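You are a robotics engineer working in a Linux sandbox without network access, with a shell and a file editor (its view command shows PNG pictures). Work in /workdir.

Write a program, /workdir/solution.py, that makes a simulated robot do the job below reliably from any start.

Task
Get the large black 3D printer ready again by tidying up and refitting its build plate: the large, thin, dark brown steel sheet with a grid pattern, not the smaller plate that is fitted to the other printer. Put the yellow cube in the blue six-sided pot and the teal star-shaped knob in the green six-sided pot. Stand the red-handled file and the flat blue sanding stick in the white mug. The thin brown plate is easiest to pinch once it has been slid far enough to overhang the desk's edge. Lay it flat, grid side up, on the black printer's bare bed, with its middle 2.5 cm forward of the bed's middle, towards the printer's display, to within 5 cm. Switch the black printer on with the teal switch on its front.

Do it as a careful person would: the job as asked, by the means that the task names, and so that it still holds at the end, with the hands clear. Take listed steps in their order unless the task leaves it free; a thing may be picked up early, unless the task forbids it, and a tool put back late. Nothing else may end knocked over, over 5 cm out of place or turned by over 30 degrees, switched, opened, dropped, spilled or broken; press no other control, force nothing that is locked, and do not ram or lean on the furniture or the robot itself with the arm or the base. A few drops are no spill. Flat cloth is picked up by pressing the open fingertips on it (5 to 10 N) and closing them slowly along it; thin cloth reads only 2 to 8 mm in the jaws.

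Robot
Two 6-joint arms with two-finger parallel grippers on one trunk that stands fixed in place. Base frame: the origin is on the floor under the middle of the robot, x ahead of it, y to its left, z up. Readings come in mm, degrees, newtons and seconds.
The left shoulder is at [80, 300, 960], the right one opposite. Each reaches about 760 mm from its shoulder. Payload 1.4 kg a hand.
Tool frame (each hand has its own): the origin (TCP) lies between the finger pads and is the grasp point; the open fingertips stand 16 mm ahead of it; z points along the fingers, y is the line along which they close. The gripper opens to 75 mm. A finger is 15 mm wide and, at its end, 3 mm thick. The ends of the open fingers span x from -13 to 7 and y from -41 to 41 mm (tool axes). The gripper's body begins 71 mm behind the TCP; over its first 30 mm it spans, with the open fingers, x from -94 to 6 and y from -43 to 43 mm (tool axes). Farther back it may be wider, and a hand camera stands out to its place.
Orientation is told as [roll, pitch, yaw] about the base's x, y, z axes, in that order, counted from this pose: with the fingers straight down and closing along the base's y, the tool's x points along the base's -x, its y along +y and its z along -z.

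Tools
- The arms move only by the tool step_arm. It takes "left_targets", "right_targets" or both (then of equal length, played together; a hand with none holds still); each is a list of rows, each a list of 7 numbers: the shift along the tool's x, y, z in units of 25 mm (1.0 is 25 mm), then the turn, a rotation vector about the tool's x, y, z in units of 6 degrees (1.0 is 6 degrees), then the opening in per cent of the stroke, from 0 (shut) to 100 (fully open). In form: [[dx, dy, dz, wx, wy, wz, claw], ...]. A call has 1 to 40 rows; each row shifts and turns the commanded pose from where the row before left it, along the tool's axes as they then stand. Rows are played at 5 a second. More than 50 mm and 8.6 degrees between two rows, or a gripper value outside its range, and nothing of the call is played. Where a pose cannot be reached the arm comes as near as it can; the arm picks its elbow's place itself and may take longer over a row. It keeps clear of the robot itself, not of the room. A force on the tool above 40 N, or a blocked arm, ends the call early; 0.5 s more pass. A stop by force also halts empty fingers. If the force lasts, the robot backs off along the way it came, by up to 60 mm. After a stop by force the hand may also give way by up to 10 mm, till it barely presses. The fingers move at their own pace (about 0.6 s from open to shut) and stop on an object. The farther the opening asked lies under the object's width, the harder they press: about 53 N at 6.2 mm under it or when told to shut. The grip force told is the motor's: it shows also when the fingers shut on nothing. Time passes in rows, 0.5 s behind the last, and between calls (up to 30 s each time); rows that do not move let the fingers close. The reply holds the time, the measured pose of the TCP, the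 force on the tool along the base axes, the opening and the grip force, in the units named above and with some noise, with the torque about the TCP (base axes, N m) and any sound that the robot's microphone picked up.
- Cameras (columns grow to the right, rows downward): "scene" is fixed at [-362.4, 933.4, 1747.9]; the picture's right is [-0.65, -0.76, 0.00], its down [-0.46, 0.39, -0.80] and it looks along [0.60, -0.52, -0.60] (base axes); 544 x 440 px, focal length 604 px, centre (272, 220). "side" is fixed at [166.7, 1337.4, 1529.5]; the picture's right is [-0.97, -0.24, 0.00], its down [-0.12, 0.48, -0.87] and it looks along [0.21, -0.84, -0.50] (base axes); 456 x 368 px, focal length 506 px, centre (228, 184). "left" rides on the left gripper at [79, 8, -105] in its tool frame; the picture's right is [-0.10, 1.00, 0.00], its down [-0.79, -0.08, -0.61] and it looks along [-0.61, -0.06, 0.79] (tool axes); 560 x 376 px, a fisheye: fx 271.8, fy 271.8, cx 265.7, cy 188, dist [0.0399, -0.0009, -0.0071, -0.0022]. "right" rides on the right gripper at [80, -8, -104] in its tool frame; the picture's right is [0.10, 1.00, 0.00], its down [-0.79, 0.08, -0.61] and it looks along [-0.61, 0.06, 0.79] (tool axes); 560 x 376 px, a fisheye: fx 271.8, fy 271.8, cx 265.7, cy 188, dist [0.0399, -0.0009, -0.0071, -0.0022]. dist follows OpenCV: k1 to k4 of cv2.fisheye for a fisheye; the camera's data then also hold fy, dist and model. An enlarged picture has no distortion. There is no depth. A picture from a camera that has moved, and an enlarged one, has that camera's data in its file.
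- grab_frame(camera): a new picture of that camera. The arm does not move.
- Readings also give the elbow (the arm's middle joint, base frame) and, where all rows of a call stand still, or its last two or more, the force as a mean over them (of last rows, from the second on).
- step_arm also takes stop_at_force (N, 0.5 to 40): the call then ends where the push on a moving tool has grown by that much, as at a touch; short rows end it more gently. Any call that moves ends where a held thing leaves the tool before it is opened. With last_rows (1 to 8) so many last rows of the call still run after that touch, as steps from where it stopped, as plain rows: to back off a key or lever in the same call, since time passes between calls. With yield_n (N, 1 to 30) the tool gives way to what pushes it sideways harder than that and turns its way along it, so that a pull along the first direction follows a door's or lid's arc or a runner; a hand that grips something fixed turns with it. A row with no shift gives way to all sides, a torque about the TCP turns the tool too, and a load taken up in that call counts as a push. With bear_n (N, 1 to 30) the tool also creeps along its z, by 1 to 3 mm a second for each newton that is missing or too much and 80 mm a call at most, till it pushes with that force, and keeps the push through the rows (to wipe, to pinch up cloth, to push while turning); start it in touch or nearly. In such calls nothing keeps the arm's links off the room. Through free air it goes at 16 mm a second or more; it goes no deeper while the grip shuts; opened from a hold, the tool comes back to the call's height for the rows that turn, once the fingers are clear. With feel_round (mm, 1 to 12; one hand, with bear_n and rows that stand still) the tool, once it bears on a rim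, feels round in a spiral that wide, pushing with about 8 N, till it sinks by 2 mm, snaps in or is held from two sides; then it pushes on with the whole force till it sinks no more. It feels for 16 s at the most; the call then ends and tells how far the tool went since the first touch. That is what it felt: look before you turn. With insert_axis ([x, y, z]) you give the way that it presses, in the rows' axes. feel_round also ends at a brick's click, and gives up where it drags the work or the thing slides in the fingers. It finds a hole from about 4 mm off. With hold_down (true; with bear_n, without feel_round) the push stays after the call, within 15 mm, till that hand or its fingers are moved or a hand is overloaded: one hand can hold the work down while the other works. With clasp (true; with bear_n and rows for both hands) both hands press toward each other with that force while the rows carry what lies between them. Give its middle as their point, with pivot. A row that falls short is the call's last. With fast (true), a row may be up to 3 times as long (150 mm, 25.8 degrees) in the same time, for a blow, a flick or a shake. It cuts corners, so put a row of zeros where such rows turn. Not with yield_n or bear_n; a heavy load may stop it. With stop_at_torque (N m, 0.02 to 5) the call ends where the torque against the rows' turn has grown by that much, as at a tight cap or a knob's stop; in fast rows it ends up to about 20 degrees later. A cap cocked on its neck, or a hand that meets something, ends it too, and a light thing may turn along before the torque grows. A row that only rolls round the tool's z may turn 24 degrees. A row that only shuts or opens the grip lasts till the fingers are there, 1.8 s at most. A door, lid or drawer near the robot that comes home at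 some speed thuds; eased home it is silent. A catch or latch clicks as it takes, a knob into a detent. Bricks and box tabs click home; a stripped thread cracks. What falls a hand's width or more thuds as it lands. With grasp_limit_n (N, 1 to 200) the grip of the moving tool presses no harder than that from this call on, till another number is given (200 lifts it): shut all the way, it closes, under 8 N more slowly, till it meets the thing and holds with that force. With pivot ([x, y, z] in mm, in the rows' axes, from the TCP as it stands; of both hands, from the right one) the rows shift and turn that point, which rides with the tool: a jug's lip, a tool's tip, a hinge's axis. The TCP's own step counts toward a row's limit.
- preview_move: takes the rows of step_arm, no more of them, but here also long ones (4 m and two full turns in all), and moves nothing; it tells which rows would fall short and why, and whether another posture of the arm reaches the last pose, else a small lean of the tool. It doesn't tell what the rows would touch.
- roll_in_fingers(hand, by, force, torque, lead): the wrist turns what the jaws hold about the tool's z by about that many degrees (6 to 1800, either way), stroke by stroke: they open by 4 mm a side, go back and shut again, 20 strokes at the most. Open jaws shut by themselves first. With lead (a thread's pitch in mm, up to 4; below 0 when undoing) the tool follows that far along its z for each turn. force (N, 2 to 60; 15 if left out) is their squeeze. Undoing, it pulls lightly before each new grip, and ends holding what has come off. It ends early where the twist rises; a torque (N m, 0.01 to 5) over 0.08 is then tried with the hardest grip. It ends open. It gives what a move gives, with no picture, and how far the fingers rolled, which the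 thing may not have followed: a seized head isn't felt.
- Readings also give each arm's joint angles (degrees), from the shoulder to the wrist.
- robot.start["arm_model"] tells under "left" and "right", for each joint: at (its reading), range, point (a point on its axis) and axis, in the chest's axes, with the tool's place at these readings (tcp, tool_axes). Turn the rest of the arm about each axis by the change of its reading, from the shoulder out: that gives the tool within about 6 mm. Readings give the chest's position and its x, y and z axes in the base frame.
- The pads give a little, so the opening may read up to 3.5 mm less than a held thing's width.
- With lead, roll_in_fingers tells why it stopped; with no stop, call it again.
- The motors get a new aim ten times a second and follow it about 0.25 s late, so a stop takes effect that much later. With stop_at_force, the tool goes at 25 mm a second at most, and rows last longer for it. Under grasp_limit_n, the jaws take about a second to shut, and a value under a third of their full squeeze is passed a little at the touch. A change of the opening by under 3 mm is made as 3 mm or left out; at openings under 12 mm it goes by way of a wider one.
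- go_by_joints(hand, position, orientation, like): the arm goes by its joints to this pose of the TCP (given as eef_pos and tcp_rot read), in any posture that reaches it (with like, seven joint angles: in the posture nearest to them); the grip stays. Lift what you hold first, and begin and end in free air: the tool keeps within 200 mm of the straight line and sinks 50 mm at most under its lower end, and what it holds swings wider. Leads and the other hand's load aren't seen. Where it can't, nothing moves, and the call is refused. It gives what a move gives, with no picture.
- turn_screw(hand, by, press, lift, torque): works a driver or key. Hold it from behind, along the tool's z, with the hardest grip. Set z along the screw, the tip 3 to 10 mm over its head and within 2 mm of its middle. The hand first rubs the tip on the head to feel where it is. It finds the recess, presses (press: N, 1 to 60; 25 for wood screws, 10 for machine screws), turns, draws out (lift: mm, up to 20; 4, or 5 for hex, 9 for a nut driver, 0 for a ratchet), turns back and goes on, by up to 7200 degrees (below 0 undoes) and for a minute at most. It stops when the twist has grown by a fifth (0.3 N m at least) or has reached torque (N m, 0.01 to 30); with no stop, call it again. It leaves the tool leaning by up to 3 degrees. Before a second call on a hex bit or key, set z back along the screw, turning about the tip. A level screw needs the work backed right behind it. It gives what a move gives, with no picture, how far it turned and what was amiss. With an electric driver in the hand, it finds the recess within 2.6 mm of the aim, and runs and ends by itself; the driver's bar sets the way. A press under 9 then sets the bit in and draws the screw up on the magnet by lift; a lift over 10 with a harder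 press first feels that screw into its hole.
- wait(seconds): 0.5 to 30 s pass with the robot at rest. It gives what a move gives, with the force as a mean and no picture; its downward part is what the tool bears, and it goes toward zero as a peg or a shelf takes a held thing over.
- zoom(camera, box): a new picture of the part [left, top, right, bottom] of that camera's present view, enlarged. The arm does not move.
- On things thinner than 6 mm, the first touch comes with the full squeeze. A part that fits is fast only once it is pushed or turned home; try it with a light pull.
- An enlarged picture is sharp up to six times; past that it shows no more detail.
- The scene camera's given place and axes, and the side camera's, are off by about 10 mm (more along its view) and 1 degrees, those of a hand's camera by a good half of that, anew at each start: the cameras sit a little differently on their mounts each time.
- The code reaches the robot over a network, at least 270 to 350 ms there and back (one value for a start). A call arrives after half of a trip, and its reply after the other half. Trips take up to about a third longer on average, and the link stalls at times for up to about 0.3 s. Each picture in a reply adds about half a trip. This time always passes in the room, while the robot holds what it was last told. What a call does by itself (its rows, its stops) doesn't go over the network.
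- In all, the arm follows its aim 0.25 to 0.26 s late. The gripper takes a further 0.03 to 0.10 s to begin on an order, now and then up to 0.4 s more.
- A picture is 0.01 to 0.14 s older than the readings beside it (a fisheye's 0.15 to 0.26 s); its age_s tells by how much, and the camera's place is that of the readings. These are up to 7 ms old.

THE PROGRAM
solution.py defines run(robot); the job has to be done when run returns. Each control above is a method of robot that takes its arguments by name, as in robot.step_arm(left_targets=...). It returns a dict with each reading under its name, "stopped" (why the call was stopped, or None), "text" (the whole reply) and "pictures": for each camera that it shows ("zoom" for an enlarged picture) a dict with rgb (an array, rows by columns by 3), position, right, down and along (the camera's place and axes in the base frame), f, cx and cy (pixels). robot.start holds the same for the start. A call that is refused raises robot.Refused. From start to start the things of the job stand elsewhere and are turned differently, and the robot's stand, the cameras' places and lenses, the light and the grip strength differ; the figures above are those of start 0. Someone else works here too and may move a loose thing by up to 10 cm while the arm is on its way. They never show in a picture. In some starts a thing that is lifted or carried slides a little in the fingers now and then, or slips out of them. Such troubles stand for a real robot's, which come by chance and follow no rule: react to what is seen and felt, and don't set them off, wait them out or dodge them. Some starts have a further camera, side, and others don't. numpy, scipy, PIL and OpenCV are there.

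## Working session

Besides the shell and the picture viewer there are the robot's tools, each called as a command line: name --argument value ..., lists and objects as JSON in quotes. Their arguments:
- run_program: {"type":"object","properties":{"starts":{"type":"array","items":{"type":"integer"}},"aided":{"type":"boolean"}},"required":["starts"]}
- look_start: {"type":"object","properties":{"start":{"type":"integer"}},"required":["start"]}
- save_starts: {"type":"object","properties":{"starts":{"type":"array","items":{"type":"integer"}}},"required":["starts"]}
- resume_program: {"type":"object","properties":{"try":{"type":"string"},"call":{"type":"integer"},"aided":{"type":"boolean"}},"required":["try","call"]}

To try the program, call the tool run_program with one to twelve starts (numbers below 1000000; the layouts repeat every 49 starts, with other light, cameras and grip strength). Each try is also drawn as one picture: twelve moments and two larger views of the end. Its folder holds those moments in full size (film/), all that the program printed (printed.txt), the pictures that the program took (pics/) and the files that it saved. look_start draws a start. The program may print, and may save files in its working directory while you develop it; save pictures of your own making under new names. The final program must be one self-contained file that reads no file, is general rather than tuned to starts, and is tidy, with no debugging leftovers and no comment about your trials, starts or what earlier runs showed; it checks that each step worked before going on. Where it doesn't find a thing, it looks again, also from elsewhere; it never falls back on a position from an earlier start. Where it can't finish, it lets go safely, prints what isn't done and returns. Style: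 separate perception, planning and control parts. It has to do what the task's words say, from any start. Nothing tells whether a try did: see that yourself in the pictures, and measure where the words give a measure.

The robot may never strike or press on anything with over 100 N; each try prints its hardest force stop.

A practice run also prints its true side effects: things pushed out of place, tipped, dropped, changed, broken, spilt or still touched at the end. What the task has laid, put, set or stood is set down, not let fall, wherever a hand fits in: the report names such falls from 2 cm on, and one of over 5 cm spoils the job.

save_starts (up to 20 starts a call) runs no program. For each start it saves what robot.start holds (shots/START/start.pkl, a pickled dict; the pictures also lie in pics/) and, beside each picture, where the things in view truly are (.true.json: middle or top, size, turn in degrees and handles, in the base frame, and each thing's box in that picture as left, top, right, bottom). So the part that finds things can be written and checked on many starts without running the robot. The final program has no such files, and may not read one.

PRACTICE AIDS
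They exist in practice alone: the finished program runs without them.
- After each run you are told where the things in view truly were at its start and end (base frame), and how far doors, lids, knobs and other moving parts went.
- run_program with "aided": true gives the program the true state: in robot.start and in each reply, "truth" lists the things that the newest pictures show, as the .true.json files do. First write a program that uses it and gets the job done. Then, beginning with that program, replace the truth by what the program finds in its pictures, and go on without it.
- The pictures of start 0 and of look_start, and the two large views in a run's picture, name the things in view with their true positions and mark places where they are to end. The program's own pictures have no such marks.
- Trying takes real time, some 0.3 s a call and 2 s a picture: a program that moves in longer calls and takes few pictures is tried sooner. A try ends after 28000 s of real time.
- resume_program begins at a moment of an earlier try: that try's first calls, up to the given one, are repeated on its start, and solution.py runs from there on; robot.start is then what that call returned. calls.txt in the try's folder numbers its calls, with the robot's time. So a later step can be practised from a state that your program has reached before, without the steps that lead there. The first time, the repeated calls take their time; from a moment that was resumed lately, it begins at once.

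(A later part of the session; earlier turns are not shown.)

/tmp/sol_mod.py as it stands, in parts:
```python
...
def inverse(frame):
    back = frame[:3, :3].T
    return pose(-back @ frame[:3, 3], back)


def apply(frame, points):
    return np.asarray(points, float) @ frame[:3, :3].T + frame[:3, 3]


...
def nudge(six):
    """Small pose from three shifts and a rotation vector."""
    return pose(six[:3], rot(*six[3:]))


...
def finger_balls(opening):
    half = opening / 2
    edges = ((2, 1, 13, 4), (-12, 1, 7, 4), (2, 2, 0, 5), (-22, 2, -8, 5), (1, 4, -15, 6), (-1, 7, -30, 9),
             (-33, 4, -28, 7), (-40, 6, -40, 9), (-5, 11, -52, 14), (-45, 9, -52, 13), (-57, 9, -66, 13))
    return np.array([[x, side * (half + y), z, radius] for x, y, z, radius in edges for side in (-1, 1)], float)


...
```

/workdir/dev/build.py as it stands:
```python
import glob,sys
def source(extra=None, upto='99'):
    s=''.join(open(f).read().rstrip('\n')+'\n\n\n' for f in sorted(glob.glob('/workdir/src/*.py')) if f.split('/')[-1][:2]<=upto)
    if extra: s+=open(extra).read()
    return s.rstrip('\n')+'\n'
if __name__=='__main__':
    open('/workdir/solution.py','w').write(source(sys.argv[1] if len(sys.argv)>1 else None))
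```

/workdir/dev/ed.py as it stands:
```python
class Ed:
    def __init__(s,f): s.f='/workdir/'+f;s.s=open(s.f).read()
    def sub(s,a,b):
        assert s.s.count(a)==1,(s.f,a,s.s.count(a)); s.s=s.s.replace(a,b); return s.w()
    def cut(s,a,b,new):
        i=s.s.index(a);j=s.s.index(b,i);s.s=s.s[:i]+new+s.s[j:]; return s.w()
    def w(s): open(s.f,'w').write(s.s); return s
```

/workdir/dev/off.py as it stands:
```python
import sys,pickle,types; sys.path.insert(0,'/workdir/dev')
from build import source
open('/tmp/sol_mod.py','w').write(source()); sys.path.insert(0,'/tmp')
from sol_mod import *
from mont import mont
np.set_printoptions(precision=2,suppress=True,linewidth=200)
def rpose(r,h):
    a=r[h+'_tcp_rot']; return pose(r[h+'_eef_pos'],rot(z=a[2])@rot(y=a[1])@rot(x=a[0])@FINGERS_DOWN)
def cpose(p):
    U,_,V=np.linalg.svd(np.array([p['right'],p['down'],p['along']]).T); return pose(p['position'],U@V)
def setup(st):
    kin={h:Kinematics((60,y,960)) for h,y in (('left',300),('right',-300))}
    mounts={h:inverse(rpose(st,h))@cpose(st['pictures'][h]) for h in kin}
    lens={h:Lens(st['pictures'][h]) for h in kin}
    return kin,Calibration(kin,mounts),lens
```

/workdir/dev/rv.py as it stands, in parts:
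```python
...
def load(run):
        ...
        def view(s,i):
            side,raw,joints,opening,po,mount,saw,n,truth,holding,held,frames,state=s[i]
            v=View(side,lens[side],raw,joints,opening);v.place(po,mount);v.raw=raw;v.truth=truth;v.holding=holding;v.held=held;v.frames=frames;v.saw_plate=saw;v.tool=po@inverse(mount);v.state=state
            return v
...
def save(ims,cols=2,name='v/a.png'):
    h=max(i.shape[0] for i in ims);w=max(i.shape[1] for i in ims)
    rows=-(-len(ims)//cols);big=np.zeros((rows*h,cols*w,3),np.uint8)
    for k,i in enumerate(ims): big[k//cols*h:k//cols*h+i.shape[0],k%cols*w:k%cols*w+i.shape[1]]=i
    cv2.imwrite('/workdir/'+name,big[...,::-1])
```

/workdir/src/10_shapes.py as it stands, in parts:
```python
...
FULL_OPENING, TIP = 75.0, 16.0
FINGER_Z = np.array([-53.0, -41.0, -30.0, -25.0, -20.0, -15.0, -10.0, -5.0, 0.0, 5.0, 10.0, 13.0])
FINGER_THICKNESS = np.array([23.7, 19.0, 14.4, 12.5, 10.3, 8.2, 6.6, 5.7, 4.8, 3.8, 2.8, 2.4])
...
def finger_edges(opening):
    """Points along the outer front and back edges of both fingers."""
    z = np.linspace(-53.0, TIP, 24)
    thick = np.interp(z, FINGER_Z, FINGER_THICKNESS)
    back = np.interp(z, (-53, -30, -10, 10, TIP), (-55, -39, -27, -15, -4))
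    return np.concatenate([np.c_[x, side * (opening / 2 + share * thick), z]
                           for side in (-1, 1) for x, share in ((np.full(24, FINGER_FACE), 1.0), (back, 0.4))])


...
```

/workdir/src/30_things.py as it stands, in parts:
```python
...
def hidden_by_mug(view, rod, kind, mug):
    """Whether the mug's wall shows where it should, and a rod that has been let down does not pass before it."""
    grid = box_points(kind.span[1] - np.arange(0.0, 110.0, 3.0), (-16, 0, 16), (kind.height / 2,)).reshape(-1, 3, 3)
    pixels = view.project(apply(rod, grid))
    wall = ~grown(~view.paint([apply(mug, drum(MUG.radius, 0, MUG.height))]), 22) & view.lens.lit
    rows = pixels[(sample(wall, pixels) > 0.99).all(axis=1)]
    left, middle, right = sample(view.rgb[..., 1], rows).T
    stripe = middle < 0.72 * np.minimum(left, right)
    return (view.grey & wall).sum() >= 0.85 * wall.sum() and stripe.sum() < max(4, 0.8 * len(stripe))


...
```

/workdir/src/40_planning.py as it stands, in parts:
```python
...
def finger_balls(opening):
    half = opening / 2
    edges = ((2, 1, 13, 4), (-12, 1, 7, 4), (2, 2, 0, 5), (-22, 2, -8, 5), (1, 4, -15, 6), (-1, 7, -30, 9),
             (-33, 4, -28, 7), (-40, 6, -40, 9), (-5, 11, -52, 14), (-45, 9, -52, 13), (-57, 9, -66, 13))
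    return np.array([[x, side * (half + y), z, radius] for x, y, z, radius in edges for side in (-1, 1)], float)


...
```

View /workdir/v/a.png

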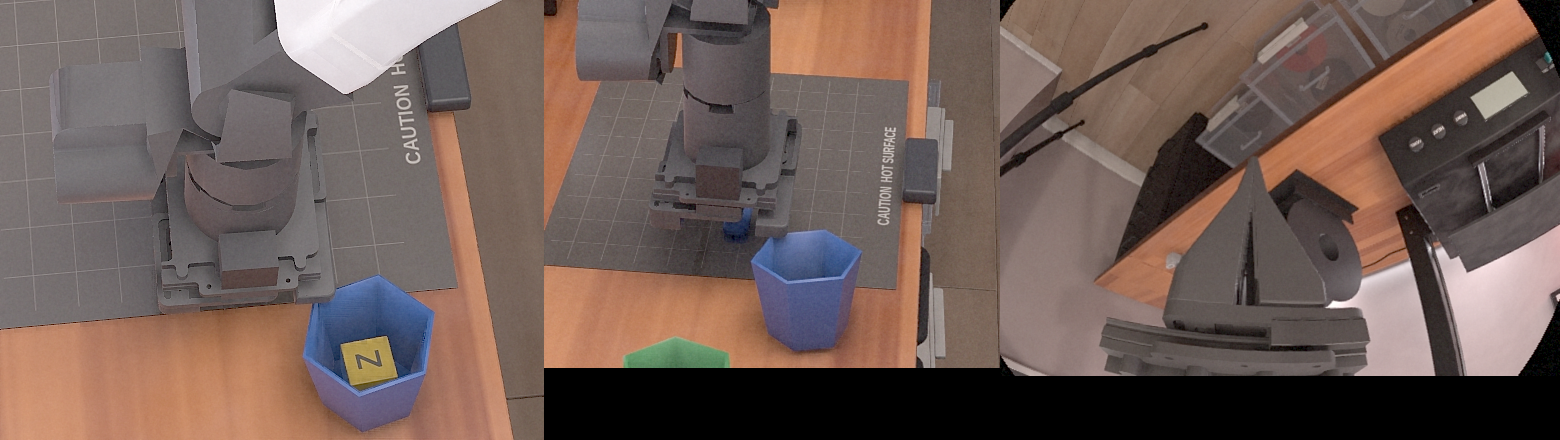

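```bash
cd /workdir && python3 - <<'E'
import cv2,numpy as np
a=cv2.imread('/workdir/runs/029_start300/pics/115_zoom.png')[150:400,130:430]
b=cv2.imread('/workdir/runs/029_start300/pics/117_zoom.png')[80:330,60:360]
ims=[cv2.resize(np.clip(255*(i/255.*1.5)**0.7,0,255).astype(np.uint8),None,fx=2.8,fy=2.8,interpolation=cv2.INTER_CUBIC) for i in (a,b)]
cv2.imwrite('/workdir/v/a.png',np.hstack(ims))
E
```

```text
(no output)
```

View /workdir/v/a.png

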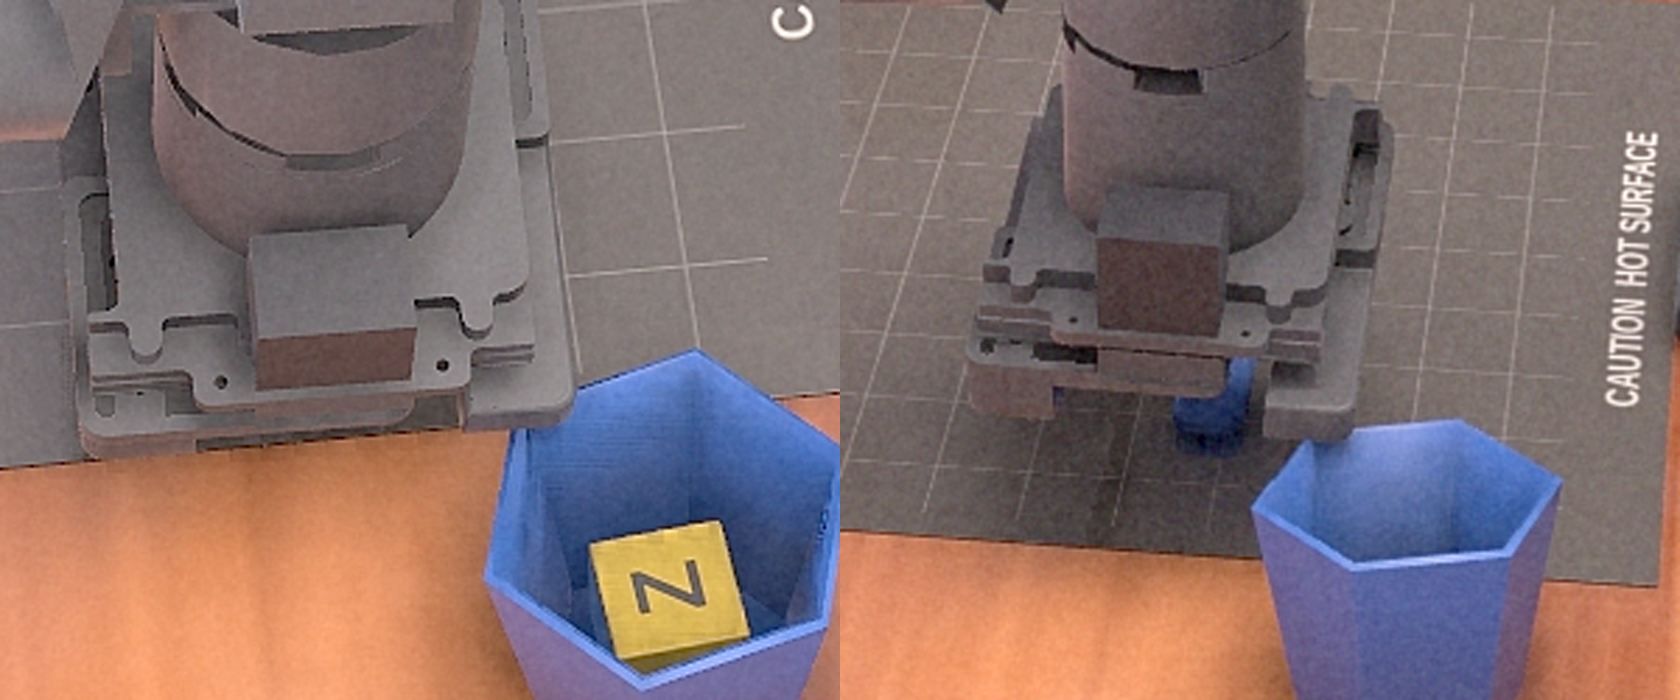

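```bash
cd /workdir && cat > solution.py <<'E'
import numpy as np,pickle
def run(robot):
    out=[]
    def shot(r):
        for cam in ('side',):
            p=robot.grab_frame(camera=cam)['pictures'][cam]
            d=np.array(r['left_eef_pos'])+(10,0,60)-np.array(p['position'])
            u=p['cx']+p['f']*d@p['right']/(d@p['along']);v=p['cy']+p['f']*d@p['down']/(d@p['along'])
            z=robot.zoom(camera=cam,box=[int(u-62),int(v-55),int(u+62),int(v+45)])
            out.append((z['pictures']['zoom'],{k:r[k] for k in r if k.startswith('left')}))
    r=robot.step_arm(left_targets=[[0,0,-0.3,0,0,0,50]]*4)
    shot(r)
    r=robot.step_arm(left_targets=[[0,0,0,1.2,0,0,50]]*4)
    shot(r)
    r=robot.step_arm(left_targets=[[0,0,0,-1.2,0,0,50]]*8)
    shot(r)
    pickle.dump(out,open('z.pkl','wb'))
E
```

```text
(no output)
```

resume_program --try "028_start300" --call 0 --aided true

```text
refused: call: 1 to 179 in that try
```

run_program --starts '[300]' --aided true

```text
start 300: the program ran to its end; ended at 8 s after 9 calls; force stops 0; side effects: none; picture: runs/030_start300/film.png
truly, at the start (base frame, mm): test cube middle [605.0, 222.0, 754.0], turned -90.0 degrees; printed plant pot middle [480.0, 347.0, 768.0], turned -75.0 degrees; printed star knob middle [605.0, 152.0, 753.0], turned -90.0 degrees; printed plant pot middle [548.0, 472.0, 768.0], turned 130.0 degrees; hand file middle [485.0, 167.0, 747.0], turned -90.0 degrees; mug middle [727.0, 446.0, 787.0], turned 7.0 degrees; sanding stick middle [540.0, 172.0, 745.0], turned -90.0 degrees; build plate middle [538.0, 142.0, 746.0], turned -90.0 degrees; portal printer bed compartment top [778.0, -340.0, 885.0], turned -90.0 degrees; portal printer power switch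 middle [505.0, -208.0, 794.0], slid to 0.0 (shut 0.0, open 14.0); portal printer print button middle [511.0, -395.0, 796.0], slid to -0.0 (shut 0.0, open 3.0); portal printer heat button middle [511.0, -435.0, 796.0], slid to -0.0 (shut 0.0, open 3.0); portal printer level button middle [511.0, -475.0, 796.0], slid to -0.0 (shut 0.0, open 3.0); middle desk unit top drawer middle [628.0, 182.0, 627.0], slid to 0.0 (shut 0.0, open 400.0); portal printer bed middle [790.0, -340.0, 875.0], slid to -70.0 (shut -70.0, open 90.0); left desk unit top drawer middle [628.0, 550.0, 627.0], slid to 0.0 (shut 0.0, open 400.0)
truly, at the end (base frame, mm): test cube middle [605.0, 222.0, 754.0], turned -90.0 degrees; printed plant pot middle [480.0, 347.0, 768.0], turned -75.0 degrees; printed star knob middle [605.0, 152.0, 753.0], turned -90.0 degrees; printed plant pot middle [548.0, 472.0, 768.0], turned 130.0 degrees; hand file middle [485.0, 167.0, 747.0], turned -90.0 degrees; mug middle [727.0, 446.0, 787.0], turned 7.0 degrees; sanding stick middle [540.0, 172.0, 745.0], turned -90.0 degrees; build plate middle [538.0, 142.0, 746.0], turned -90.0 degrees; portal printer bed compartment top [778.0, -340.0, 885.0], turned -90.0 degrees; portal printer power switch middle [505.0, -208.0, 794.0], slid to 0.0 (shut 0.0, open 14.0); portal printer print button middle [511.0, -395.0, 796.0], slid to -0.0 (shut 0.0, open 3.0); portal printer heat button middle [511.0, -435.0, 796.0], slid to -0.0 (shut 0.0, open 3.0); portal printer level button middle [511.0, -475.0, 796.0], slid to -0.0 (shut 0.0, open 3.0); middle desk unit top drawer middle [628.0, 182.0, 627.0], slid to 0.0 (shut 0.0, open 400.0); portal printer bed middle [790.0, -340.0, 875.0], slid to -70.0 (shut -70.0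, open 90.0); left desk unit top drawer middle [628.0, 550.0, 627.0], slid to 0.0 (shut 0.0, open 400.0)
truly, parts that move: portal printer power switch slides from 0 (shut) to 14 (open) mm: 0 at the start, 0 to 0 on the way, 0 at the end; portal printer print button slides from 0 (shut) to 3 (open) mm: -0 at the start, -0 to -0 on the way, -0 at the end; portal printer heat button slides from 0 (shut) to 3 (open) mm: -0 at the start, -0 to -0 on the way, -0 at the end; portal printer level button slides from 0 (shut) to 3 (open) mm: -0 at the start, -0 to -0 on the way, -0 at the end; middle desk unit top drawer slides from 0 (shut) to 400 (open) mm: 0 at the start, 0 to 0 on the way, 0 at the end; portal printer bed slides from -70 (shut) to 90 (open) mm: -70 at the start, -70 to -70 on the way, -70 at the end; left desk unit top drawer slides from 0 (shut) to 400 (open) mm: 0 at the start, 0 to 0 on the way, 0 at the end
```

```bash
cd /workdir/dev && cat > t23.py <<'E'
from rv import *
out=pickle.load(open('/workdir/runs/030_start300/z.pkl','rb'))
ims=[]
for z,r in out:
    im=np.clip(255*(z['rgb']/255.*1.6)**0.7,0,255).astype(np.uint8)
    im=cv2.resize(im,None,fx=1.3,fy=1.3,interpolation=cv2.INTER_CUBIC)
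    ims.append(im);print(r['left_eef_pos'],r['left_tcp_rot'],r['left_grip_width'],z['f'],im.shape)
save(ims,3)
E
python3 t23.py
```

```text
[395.2, 303.0, 909.5] [0.3, 0.9, 0.1] 38.0 1859.1 (478, 593, 3)
[396.0, 301.3, 917.4] [-27.9, -0.3, 0.0] 38.0 1859.1 (478, 593, 3)
[395.4, 303.1, 916.0] [28.6, 0.0, -0.2] 38.0 1859.1 (478, 593, 3)
```

View /workdir/v/a.png

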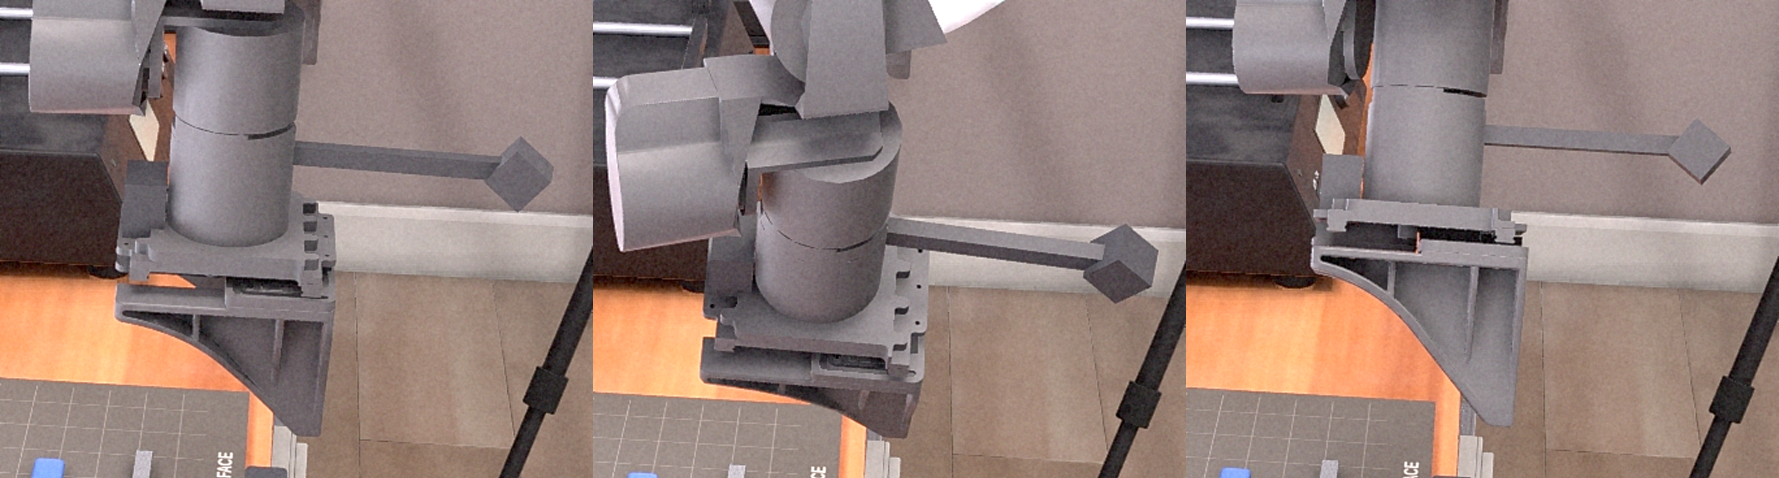

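```bash
cd /workdir/dev && cat > t23.py <<'E'
from rv import *
from scipy.optimize import least_squares
out=pickle.load(open('/workdir/runs/030_start300/z.pkl','rb'))
z,r=out[2];S=4
tool=rpose(r,'left');cam=cpose(z)
def proj(P,six=np.zeros(6)):
    q=apply(inverse(cam)@tool@nudge(six),P);return np.c_[z['cx']+z['f']*q[:,0]/q[:,2],z['cy']+z['f']*q[:,1]/q[:,2]]
o=np.array([1186,0])
obs=(np.array([[1699,151],[1509,425],[1313,258],[1526,250]])-o)/1.3
P=np.array([[79,8,-105],[6.3,-19,15.5],[-94,43,-60],[6.3,-20,-62]],float)
f=least_squares(lambda s:np.r_[(proj(P,s)-obs).ravel(),s[:3]/30,s[3:]/4],np.zeros(6));print(f.x,f.fun[:8]);six=f.x
im=np.clip(255*(z['rgb']/255.*1.6)**0.7,0,255).astype(np.uint8)
im=cv2.resize(im,None,fx=S,fy=S,interpolation=cv2.INTER_CUBIC)
for x in range(-100,11,10):
  for zz in range(-120,21,10):
    p=proj(np.array([[x,19+np.interp(zz,FINGER_Z,FINGER_THICKNESS)*0.5,zz]]),six)[0]*S
    cv2.circle(im,tuple(p.astype(int)),3 if x%50 or zz%50 else 6,(255,0,0) if x%50 and zz%50 else (0,0,255),-1)
for b in np.r_[finger_balls(38),HAND_BALLS]:
    if b[1]<0: continue
    p=proj(b[None,:3],six)[0]*S;cv2.circle(im,tuple(p.astype(int)),int(b[3]*S*z['f']/1180),(0,200,0),1)
save([im[350:1400,300:1750]],1)
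E
python3 t23.py
```

```text
[  3.91 105.63   8.22   6.22   2.31 -11.01] [ 1.47  2.83  4.49 -1.35 -0.41 -0.67 -5.53 -0.83]
```

View /workdir/v/a.png

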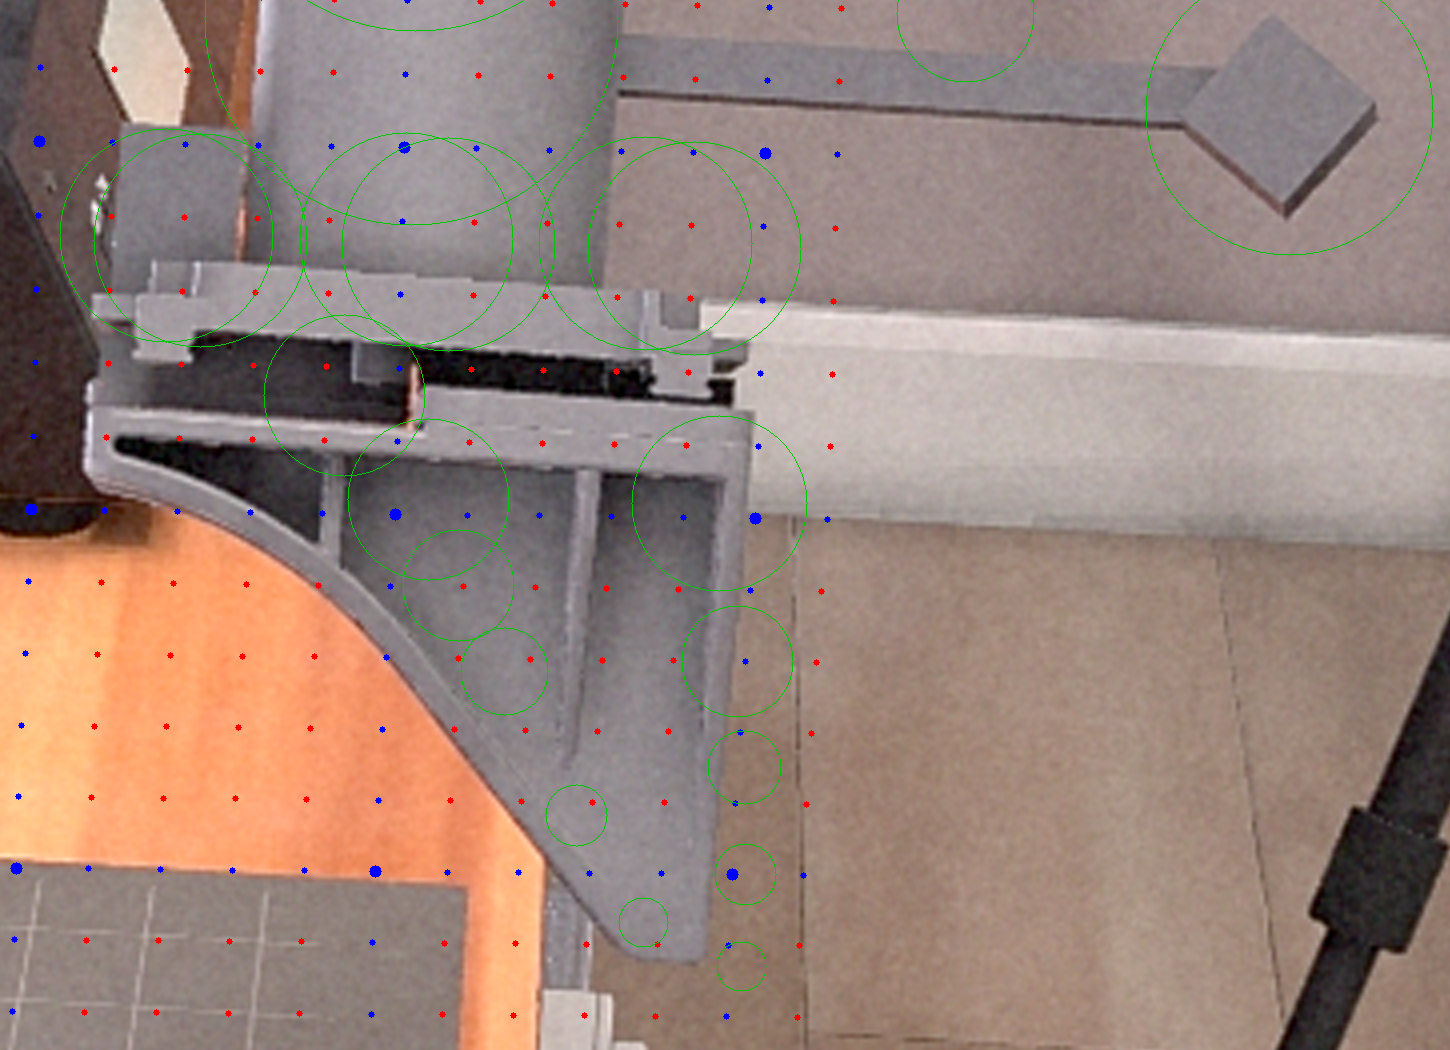

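```bash
cd /workdir && python3 - <<'E'
import sys; sys.path.insert(0,'dev')
from ed import Ed
Ed('src/10_shapes.py').sub('''    z = np.linspace(-53.0, TIP, 24)
    thick = np.interp(z, FINGER_Z, FINGER_THICKNESS)
    back = np.interp(z, (-53, -30, -10, 10, TIP), (-55, -39, -27, -15, -4))
''','''    z = np.linspace(-49.0, TIP, 24)
    thick = np.interp(z, FINGER_Z, FINGER_THICKNESS)
    back = np.interp(z, (-49, -44, -36, -26, -10, 10, TIP), (-93, -75, -60, -46, -30, -14, -5))
''')
Ed('src/40_planning.py').sub('''             (-33, 4, -28, 7), (-40, 6, -40, 9), (-5, 11, -52, 14), (-45, 9, -52, 13), (-57, 9, -66, 13))
''','''             (-5, 11, -52, 14), (-35, 5, -23, 7), (-48, 8, -37, 9), (-38, 11, -56, 14), (-65, 11, -52, 12),
             (-87, 6, -56, 9), (-87, 18, -56, 9))
''')
Ed('src/30_things.py').sub('''    return (view.grey & wall).sum() >= 0.85 * wall.sum() and stripe.sum() < max(4, 0.8 * len(stripe))''',
'''    whitish = view.saturation[wall] < 0.46
    return whitish.sum() >= 0.85 * len(whitish) and stripe.sum() < max(4, 0.8 * len(stripe))''')
E
cd dev; cat t7.py | head -70; cat t16.py | head -50
```

```text
# plan feasibility on all layouts, with arm errors drawn at random
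from t5 import *
import collections
rng=np.random.default_rng(int(sys.argv[1]) if len(sys.argv)>1 else 0);ST=collections.defaultdict(list);bad=[]
MOVE=len(sys.argv)>2
for s in range(49):
  for rep in range(3):
    cal,sc=truth_scene(s);st=cal.state;st[:40]=np.r_[cal.ARM_MEAN,cal.ARM_MEAN]
    for o in (0,20): st[o+3:o+6]=np.clip(rng.normal(0,1,3)*(3,1.6,2.2),-6.5,6.5)
    P=lambda side,wo=(),**k:Planner(cal,side,obstacles(sc,wo),**k)
    def el(side,poses): return min(cal.joints(side,p)[0][2] for p in poses)
    def fail(w): bad.append((s,w,round(st[3],1),round(st[23],1)))
    for k in (CUBE,KNOB):
        op,g=plan_pick(P('left',(k,)),k,sc.frames[k],None);ST[k.name+' op'].append(op)
        h=g and in_hand(k,g[1],sc.frames[k])
        d=g and plan_drop(P('left',(k,HOLDERS[k]),opening=k.width,load=carried(k.balls,h)),k,sc.frames[HOLDERS[k]],h)
        if not d: fail(k.name+(' drop' if g else ' pick'))
        else: ST[k.name+' fall'].append(apply(d[1]@h,k.middle)[2]-k.middle[2]-744.5);ST[k.name+' tcp'].append(d[1][2,3]);ST[k.name+' elbow'].append(el('left',g+d));ST[k.name+' pitch'].append(int(ang(d[1]).split('/')[1]))
        sc.stowed.add(k)
    for k in (FILE,STICK):
        sc.lean_votes[rng.integers(60)]=k is STICK
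        mp=Planner(cal,'left',obstacles(sc,(k,RODS_IN_MUG)),44)
        stand=lambda held:plan_standing(mp,k,sc.frames[MUG],held,sc.lean)
        op,g=plan_pick(P('left',(k,)),k,sc.frames[k],stand);ST[k.name+' op'].append(op)
        d=g and stand(in_hand(k,g[1],sc.frames[k]))
        if not d: fail(k.name+(' stand' if g else ' pick'))
        else: ST[k.name+' elbow'].append(el('left',g+d))
        sc.stowed.add(k)
    L,R=P('left',opening=50),P('right',opening=50);pr=sc.frames[PRINTER]
    h=plan_handover(L,R,cal.plate(),pr)
    if h:
        goal=h[3]@inverse(h[1])@cal.plate();c=plan_carry(R,goal,pr);end=c[-3]@inverse(c[1])@goal;e=inverse(pr)@end
        ST['gap'].append((inverse(pr)@goal)[1,3]-198);ST['short'].append(260-e[0,3]);ST['lean'].append(-rotvec(e)[1]);ST['carry elbow'].append(el('right',c));ST['carry pitch'].append(int(ang(c[1]).split('/')[1]))
        if not plan_push(P('right',(PRINTER_BED,),opening=50),pr@pose((e[0,3],-132,145)),pr): fail('push')
    else: fail('handover')
    if not plan_switch(P('right',(PRINTER_PANEL,),opening=0),pr,8,0): fail('switch')
for k,v in ST.items(): print(k,np.percentile(v,(0,5,25,50,75,95,100)).round())
print([tuple(x if isinstance(x,(str,int)) else float(x) for x in b) for b in bad])
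# pick feasibility after the mover has shifted the thing
from t5 import *
import collections
rng=np.random.default_rng(1);res=collections.Counter();bad=[]
N=int(sys.argv[1])
for it in range(N):
    s=rng.integers(49);cal,sc=truth_scene(s);st=cal.state;st[:40]=np.r_[cal.ARM_MEAN,cal.ARM_MEAN]
    for o in (0,20): st[o+3:o+6]=np.clip(rng.normal(0,1,3)*(3,1.6,2.2),-6.5,6.5)
    order=list(HOLDERS);k=order[it%4]
    for e in order[:it%4]: sc.stowed.add(e)
    if k is STICK: sc.lean_votes[rng.integers(60)]=1
    tab=block(cal.plate(),(TAB_X-12.5,TAB_X+12.5),(-40,40),(0,12))
    others=[b for b in obstacles(sc,(k,))]+[tab]
    f0=sc.frames[k];mid=pose((np.mean(k.span),0,0))
    while True:
        a=rng.uniform(0,6.283);f=shifted(f0@mid@pose(rotation=rot(z=rng.uniform(-14,14)))@inverse(mid),rng.uniform(40,100)*np.array([np.cos(a),np.sin(a),0]))
        b=np.array([[x,0,6,k.radius] for x in np.linspace(*k.span,20)])
        c=apply(inverse(cal.plate())@f@mid,(0,0,0))
        if distances(carried(b,f),others).min()>4 and abs(c[0])<115 and abs(c[1])<140: break
    sc.frames[k]=f
    mp=Planner(cal,'left',obstacles(sc,(k,RODS_IN_MUG)),44)
    stand=lambda held:plan_standing(mp,k,sc.frames[MUG],held,sc.lean)
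    op,g=plan_pick(Planner(cal,'left',others[:-1]),k,f,stand)
    room=g and Planner(cal,'left',others,op).clearance(cal.joints('left',g[1])[0],True)-8
    ok=g and (not k.is_rod or bool(stand(in_hand(k,g[1],f))))
    out=[op,'none' if not g else ('hit' if room<-0.5 else 'tight' if room<2 else 'ok')+('' if ok else '+relay')]
    if not g or room<-0.5: print(s,k.name,out,f[:2,3],{q.name:v[:2,3].round() for q,v in sc.frames.items() if q not in sc.stowed and apart(v,f)<130 and q is not k},apply(inverse(cal.plate()),f[:3,3]))
    res[(k.name,*out)]+=1
for k in sorted(res): print(k,res[k])
```

```bash
cd /workdir/dev && time python3 t7.py 0 && time python3 t16.py 400
```

```text
yellow cube op [47. 47. 47. 47. 47. 47. 47.]
yellow cube fall [15. 17. 17. 17. 17. 17. 30.]
yellow cube tcp [787. 790. 790. 790. 790. 790. 800.]
yellow cube elbow [ 37.  48.  67.  78.  94.  99. 108.]
yellow cube pitch [14. 14. 14. 14. 14. 15. 31.]
teal knob op [37. 37. 37. 37. 37. 37. 37.]
teal knob fall [11. 11. 11. 11. 11. 19. 33.]
teal knob tcp [786. 786. 786. 786. 786. 793. 803.]
teal knob elbow [ 36.  44.  53.  67.  82.  93. 101.]
teal knob pitch [22. 22. 23. 23. 23. 31. 54.]
file op [36. 36. 36. 36. 36. 36. 36.]
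file elbow [ 38.  44.  59.  72.  86. 106. 109.]
sanding stick op [40. 40. 40. 40. 40. 40. 40.]
sanding stick elbow [ 30.  39.  48.  60.  69.  79. 100.]
gap [14. 26. 26. 26. 26. 26. 26.]
short [ 0.  0.  0.  3. 15. 41. 53.]
lean [ 2.  2.  2.  5.  8. 11. 11.]
carry elbow [33. 38. 42. 46. 51. 55. 82.]
carry pitch [-22. -19.   0.   0.  12.  24.  35.]
[]
23 yellow cube [36.0, 'hit'] [585.86 276.67] {'teal knob': array([555., 246.]), 'sanding stick': array([490., 266.])} [85.36 40.67  1.  ]
12 file [36.0, 'hit'] [501.38 137.42] {'sanding stick': array([521.,  60.])} [-30.12 107.42   1.  ]
12 yellow cube [47.0, 'hit'] [623.23  59.32] {'teal knob': array([586.,  40.]), 'sanding stick': array([521.,  60.])} [91.73 29.32  1.  ]
0 file [25.0, 'hit'] [342.42 185.28] {'sanding stick': array([440., 203.])} [-108.08   12.28    1.  ]
10 file [25.0, 'hit'] [441.16 323.93] {'sanding stick': array([540., 318.])} [-109.34   35.93    1.  ]
35 yellow cube [47.0, 'hit'] [579.51 174.77] {'teal knob': array([555., 141.]), 'sanding stick': array([490., 161.])} [79.01 43.77  1.  ]
46 yellow cube [47.0, 'hit'] [533.98 165.12] {'teal knob': array([505., 137.]), 'sanding stick': array([440., 157.])} [83.48 38.12  1.  ]
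('file', 25.0, 'hit') 2
('file', 25.0, 'ok') 11
('file', 25.0, 'tight') 8
('file', 36.0, 'hit') 1
('file', 36.0, 'ok') 62
('file', 36.0, 'tight') 16
('sanding stick', 40.0, 'ok') 100
('teal knob', 37.0, 'ok') 100
('yellow cube', 36.0, 'hit') 1
('yellow cube', 47.0, 'hit') 3
('yellow cube', 47.0, 'ok') 95
('yellow cube', 47.0, 'tight') 1
real	0m43.652s
user	0m43.027s
sys	0m0.764s

real	0m26.433s
user	0m25.059s
sys	0m1.559s
```

```bash
cd /workdir && python3 dev/build.py dev/dbg.py && awk 'length>120' src/*.py
```

```text
(no output)
```

run_program --starts '[300,309,312,313,314,315,316,317,318,319,320,321]' --aided true

```text
start 300: the program ran to its end; ended at 302 s after 160 calls; force stops 0; side effects: none; picture: runs/031_start300/film.png
truly, at the start (base frame, mm): test cube middle [605.0, 222.0, 754.0], turned -90.0 degrees; printed plant pot middle [480.0, 347.0, 768.0], turned -75.0 degrees; printed star knob middle [605.0, 152.0, 753.0], turned -90.0 degrees; printed plant pot middle [548.0, 472.0, 768.0], turned 130.0 degrees; hand file middle [485.0, 167.0, 747.0], turned -90.0 degrees; mug middle [727.0, 446.0, 787.0], turned 7.0 degrees; sanding stick middle [540.0, 172.0, 745.0], turned -90.0 degrees; build plate middle [538.0, 142.0, 746.0], turned -90.0 degrees; portal printer bed compartment top [778.0, -340.0, 885.0], turned -90.0 degrees; portal printer power switch middle [505.0, -208.0, 794.0], slid to 0.0 (shut 0.0, open 14.0); portal printer print button middle [511.0, -395.0, 796.0], slid to -0.0 (shut 0.0, open 3.0); portal printer heat button middle [511.0, -435.0, 796.0], slid to -0.0 (shut 0.0, open 3.0); portal printer level button middle [511.0, -475.0, 796.0], slid to -0.0 (shut 0.0, open 3.0); middle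 desk unit top drawer middle [628.0, 182.0, 627.0], slid to 0.0 (shut 0.0, open 400.0); portal printer bed middle [790.0, -340.0, 875.0], slid to -70.0 (shut -70.0, open 90.0); left desk unit top drawer middle [628.0, 550.0, 627.0], slid to 0.0 (shut 0.0, open 400.0)
truly, at the end (base frame, mm): test cube middle [481.0, 346.0, 756.0], turned -85.0 degrees; printed plant pot middle [481.0, 346.0, 768.0], turned -75.0 degrees; printed star knob middle [548.0, 472.0, 756.0], turned -50.0 degrees; printed plant pot middle [548.0, 472.0, 768.0], turned 130.0 degrees; hand file middle [694.0, 450.0, 817.0], turned -43.0 degrees; mug middle [727.0, 446.0, 787.0], turned 7.0 degrees; sanding stick middle [703.0, 431.0, 817.0], turned 30.0 degrees; build plate middle [746.0, -345.0, 893.0], turned -90.0 degrees; portal printer bed compartment top [778.0, -340.0, 885.0], turned -90.0 degrees; portal printer power switch middle [505.0, -222.0, 794.0], slid to 14.0 (shut 0.0, open 14.0); portal printer level button middle [511.0, -475.0, 796.0], slid to -0.0 (shut 0.0, open 3.0); portal printer heat button middle [511.0, -435.0, 796.0], slid to -0.0 (shut 0.0, open 3.0); portal printer print button middle [511.0, -395.0, 796.0], slid to -0.0 (shut 0.0, open 3.0); filament spool middle [575.0, -718.0, 858.0], turned -172.0 degrees; spool stand front roller middle [521.0, -726.0, 762.0], turned to 0.4 degrees (shut 0.0, open 360.0); spool stand middle [575.0, -718.0, 760.0], turned -82.0 degrees
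truly, parts that move: portal printer power switch slides from 0 (shut) to 14 (open) mm: 0 at the start, 0 to 14 on the way, 14 at the end; portal printer print button slides from 0 (shut) to 3 (open) mm: -0 at the start, -0 to -0 on the way, -0 at the end; portal printer heat button slides from 0 (shut) to 3 (open) mm: -0 at the start, -0 to -0 on the way, -0 at the end; portal printer level button slides from 0 (shut) to 3 (open) mm: -0 at the start, -0 to -0 on the way, -0 at the end; middle desk unit top drawer slides from 0 (shut) to 400 (open) mm: 0 at the start, 0 to 0 on the way, 0 at the end; portal printer bed slides from -70 (shut) to 90 (open) mm: -70 at the start, -70 to -70 on the way, -70 at the end; left desk unit top drawer slides from 0 (shut) to 400 (open) mm: 0 at the start, 0 to 0 on the way, 0 at the end; portal printer gantry slides from 0 (shut) to 250 (open) mm: 250 at the start, 250 to 250 on the way, 250 at the end
All done.
time 301.6

start 309: the program ran to its end; ended at 311 s after 167 calls; force stops 0; side effects: none; picture: runs/031_start309/film.png
truly, at the start (base frame, mm): test cube middle [505.0, 318.0, 754.0], turned -90.0 degrees; printed plant pot middle [357.0, 443.0, 768.0], turned 93.0 degrees; printed star knob middle [505.0, 248.0, 753.0], turned -90.0 degrees; printed plant pot middle [476.0, 512.0, 768.0], turned 167.0 degrees; hand file middle [385.0, 263.0, 747.0], turned -90.0 degrees; mug middle [682.0, 406.0, 787.0], turned 14.0 degrees; sanding stick middle [440.0, 268.0, 745.0], turned -90.0 degrees; build plate middle [438.0, 238.0, 746.0], turned -90.0 degrees; portal printer bed compartment top [678.0, -290.0, 885.0], turned -90.0 degrees; portal printer power switch middle [405.0,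 -158.0, 794.0], slid to 0.0 (shut 0.0, open 14.0); portal printer print button middle [411.0, -345.0, 796.0], slid to -0.0 (shut 0.0, open 3.0); portal printer heat button middle [411.0, -385.0, 796.0], slid to -0.0 (shut 0.0, open 3.0); portal printer level button middle [411.0, -425.0, 796.0], slid to -0.0 (shut 0.0, open 3.0); portal printer bed middle [690.0, -290.0, 875.0], slid to -70.0 (shut -70.0, open 90.0); desk light power switch middle [321.0, 893.0, 694.0], slid to 14.0 (shut 0.0, open 14.0); filament spool middle [475.0, -668.0, 858.0], turned -172.0 degrees
truly, at the end (base frame, mm): test cube middle [354.0, 440.0, 756.0], turned -63.0 degrees; printed plant pot middle [357.0, 442.0, 768.0], turned 93.0 degrees; printed star knob middle [476.0, 512.0, 756.0], turned -78.0 degrees; printed plant pot middle [476.0, 512.0, 768.0], turned 167.0 degrees; hand file middle [656.0, 391.0, 814.0], turned 59.0 degrees; mug middle [682.0, 406.0, 787.0], turned 14.0 degrees; sanding stick middle [650.0, 408.0, 817.0], turned -170.0 degrees; build plate middle [654.0, -294.0, 893.0], turned -90.0 degrees; portal printer bed compartment top [678.0, -290.0, 885.0], turned -90.0 degrees; portal printer level button middle [411.0, -425.0, 796.0], slid to -0.0 (shut 0.0, open 3.0); filament spool middle [475.0, -668.0, 858.0], turned -172.0 degrees; portal printer heat button middle [411.0, -385.0, 796.0], slid to -0.0 (shut 0.0, open 3.0); spool stand front roller middle [421.0, -676.0, 762.0], turned to 0.4 degrees (shut 0.0, open 360.0); portal printer print button middle [411.0, -345.0, 796.0], slid to -0.0 (shut 0.0, open 3.0); spool stand middle [475.0, -668.0, 760.0], turned -82.0 degrees; portal printer print head middle [599.0, -420.0, 1198.0], slid to 130.0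 (shut -135.0, open 135.0)
truly, parts that move: portal printer power switch slides from 0 (shut) to 14 (open) mm: 0 at the start, 0 to 14 on the way, 14 at the end; portal printer print button slides from 0 (shut) to 3 (open) mm: -0 at the start, -0 to -0 on the way, -0 at the end; portal printer heat button slides from 0 (shut) to 3 (open) mm: -0 at the start, -0 to -0 on the way, -0 at the end; portal printer level button slides from 0 (shut) to 3 (open) mm: -0 at the start, -0 to -0 on the way, -0 at the end; portal printer bed slides from -70 (shut) to 90 (open) mm: -70 at the start, -70 to -70 on the way, -70 at the end; desk light power switch slides from 0 (shut) to 14 (open) mm: 14 at the start, 14 to 14 on the way, 14 at the end; portal printer gantry slides from 0 (shut) to 250 (open) mm: 250 at the start, 250 to 250 on the way, 250 at the end; portal printer print head slides from -135 (shut) to 135 (open) mm: 130 at the start, 130 to 130 on the way, 130 at the end
Trouble: the right arm did not get there: stopped in row 6 (right hand): the held thing left the tool; the commanded pose is now the measured one.
All done.
time 310.3

start 312: the program ran to its end; ended at 286 s after 150 calls; force stops 0; side effects: none; picture: runs/031_start312/film.png
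truly, at the start (base frame, mm): test cube middle [505.0, 277.0, 754.0], turned -90.0 degrees; printed plant pot middle [356.0, 530.0, 768.0], turned -42.0 degrees; printed star knob middle [505.0, 207.0, 753.0], turned -90.0 degrees; printed plant pot middle [465.0, 479.0, 768.0], turned 148.0 degrees; hand file middle [385.0, 222.0, 747.0], turned -90.0 degrees; mug middle [682.0, 381.0, 787.0], turned -81.0 degrees; sanding stick middle [440.0, 227.0, 745.0], turned -90.0 degrees; build plate middle [438.0, 197.0, 746.0], turned -90.0 degrees; portal printer bed compartment top [678.0, -340.0, 885.0], turned -90.0 degrees; portal printer power switch middle [405.0, -208.0, 794.0], slid to 0.0 (shut 0.0, open 14.0); portal printer print button middle [411.0, -395.0, 796.0], slid to -0.0 (shut 0.0, open 3.0); portal printer heat button middle [411.0, -435.0, 796.0], slid to -0.0 (shut 0.0, open 3.0); portal printer level button middle [411.0, -475.0, 796.0], slid to -0.0 (shut 0.0, open 3.0); portal printer bed middle [690.0, -340.0, 875.0], slid to -70.0 (shut -70.0, open 90.0); middle desk unit top drawer middle [528.0, 182.0, 627.0], slid to 0.0 (shut 0.0, open 400.0); left desk unit top drawer middle [528.0, 550.0, 627.0], slid to 0.0 (shut 0.0, open 400.0)
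truly, at the end (base frame, mm): test cube middle [352.0, 527.0, 756.0], turned -55.0 degrees; printed plant pot middle [356.0, 531.0, 768.0], turned -41.0 degrees; printed star knob middle [465.0, 479.0, 756.0], turned -51.0 degrees; printed plant pot middle [465.0, 479.0, 768.0], turned 148.0 degrees; hand file middle [667.0, 393.0, 814.0], turned 38.0 degrees; mug middle [682.0, 381.0, 787.0], turned -81.0 degrees; sanding stick middle [674.0, 420.0, 817.0], turned -80.0 degrees; build plate middle [655.0, -337.0, 893.0], turned -90.0 degrees; portal printer bed compartment top [678.0, -340.0, 885.0], turned -90.0 degrees; portal printer power switch middle [405.0, -222.0, 794.0], slid to 14.0 (shut 0.0, open 14.0); portal printer level button middle [411.0, -475.0, 796.0], slid to -0.0 (shut 0.0, open 3.0); portal printer heat button middle [411.0, -435.0, 796.0], slid to -0.0 (shut 0.0, open 3.0); portal printer print button middle [411.0, -395.0, 796.0], slid to -0.0 (shut 0.0, open 3.0); filament spool middle [475.0, -718.0, 858.0], turned -172.0 degrees; spool stand front roller middle [421.0, -726.0, 762.0], turned to 0.4 degrees (shut 0.0, open 360.0); spool stand middle [475.0, -718.0, 760.0], turned -82.0 degrees
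truly, parts that move: portal printer power switch slides from 0 (shut) to 14 (open) mm: 0 at the start, 0 to 14 on the way, 14 at the end; portal printer print button slides from 0 (shut) to 3 (open) mm: -0 at the start, -0 to -0 on the way, -0 at the end; portal printer heat button slides from 0 (shut) to 3 (open) mm: -0 at the start, -0 to -0 on the way, -0 at the end; portal printer level button slides from 0 (shut) to 3 (open) mm: -0 at the start, -0 to -0 on the way, -0 at the end; portal printer bed slides from -70 (shut) to 90 (open) mm: -70 at the start, -70 to -70 on the way, -70 at the end; middle desk unit top drawer slides from 0 (shut) to 400 (open) mm: 0 at the start, 0 to 0 on the way, 0 at the end; left desk unit top drawer slides from 0 (shut) to 400 (open) mm: 0 at the start, 0 to 0 on the way, 0 at the end; portal printer gantry slides from 0 (shut) to 250 (open) mm: 250 at the start, 250 to 250 on the way, 250 at the end
All done.
time 285.2

start 313: the program ran to its end; ended at 278 s after 146 calls; force stops 0; side effects: none; picture: runs/031_start313/film.png
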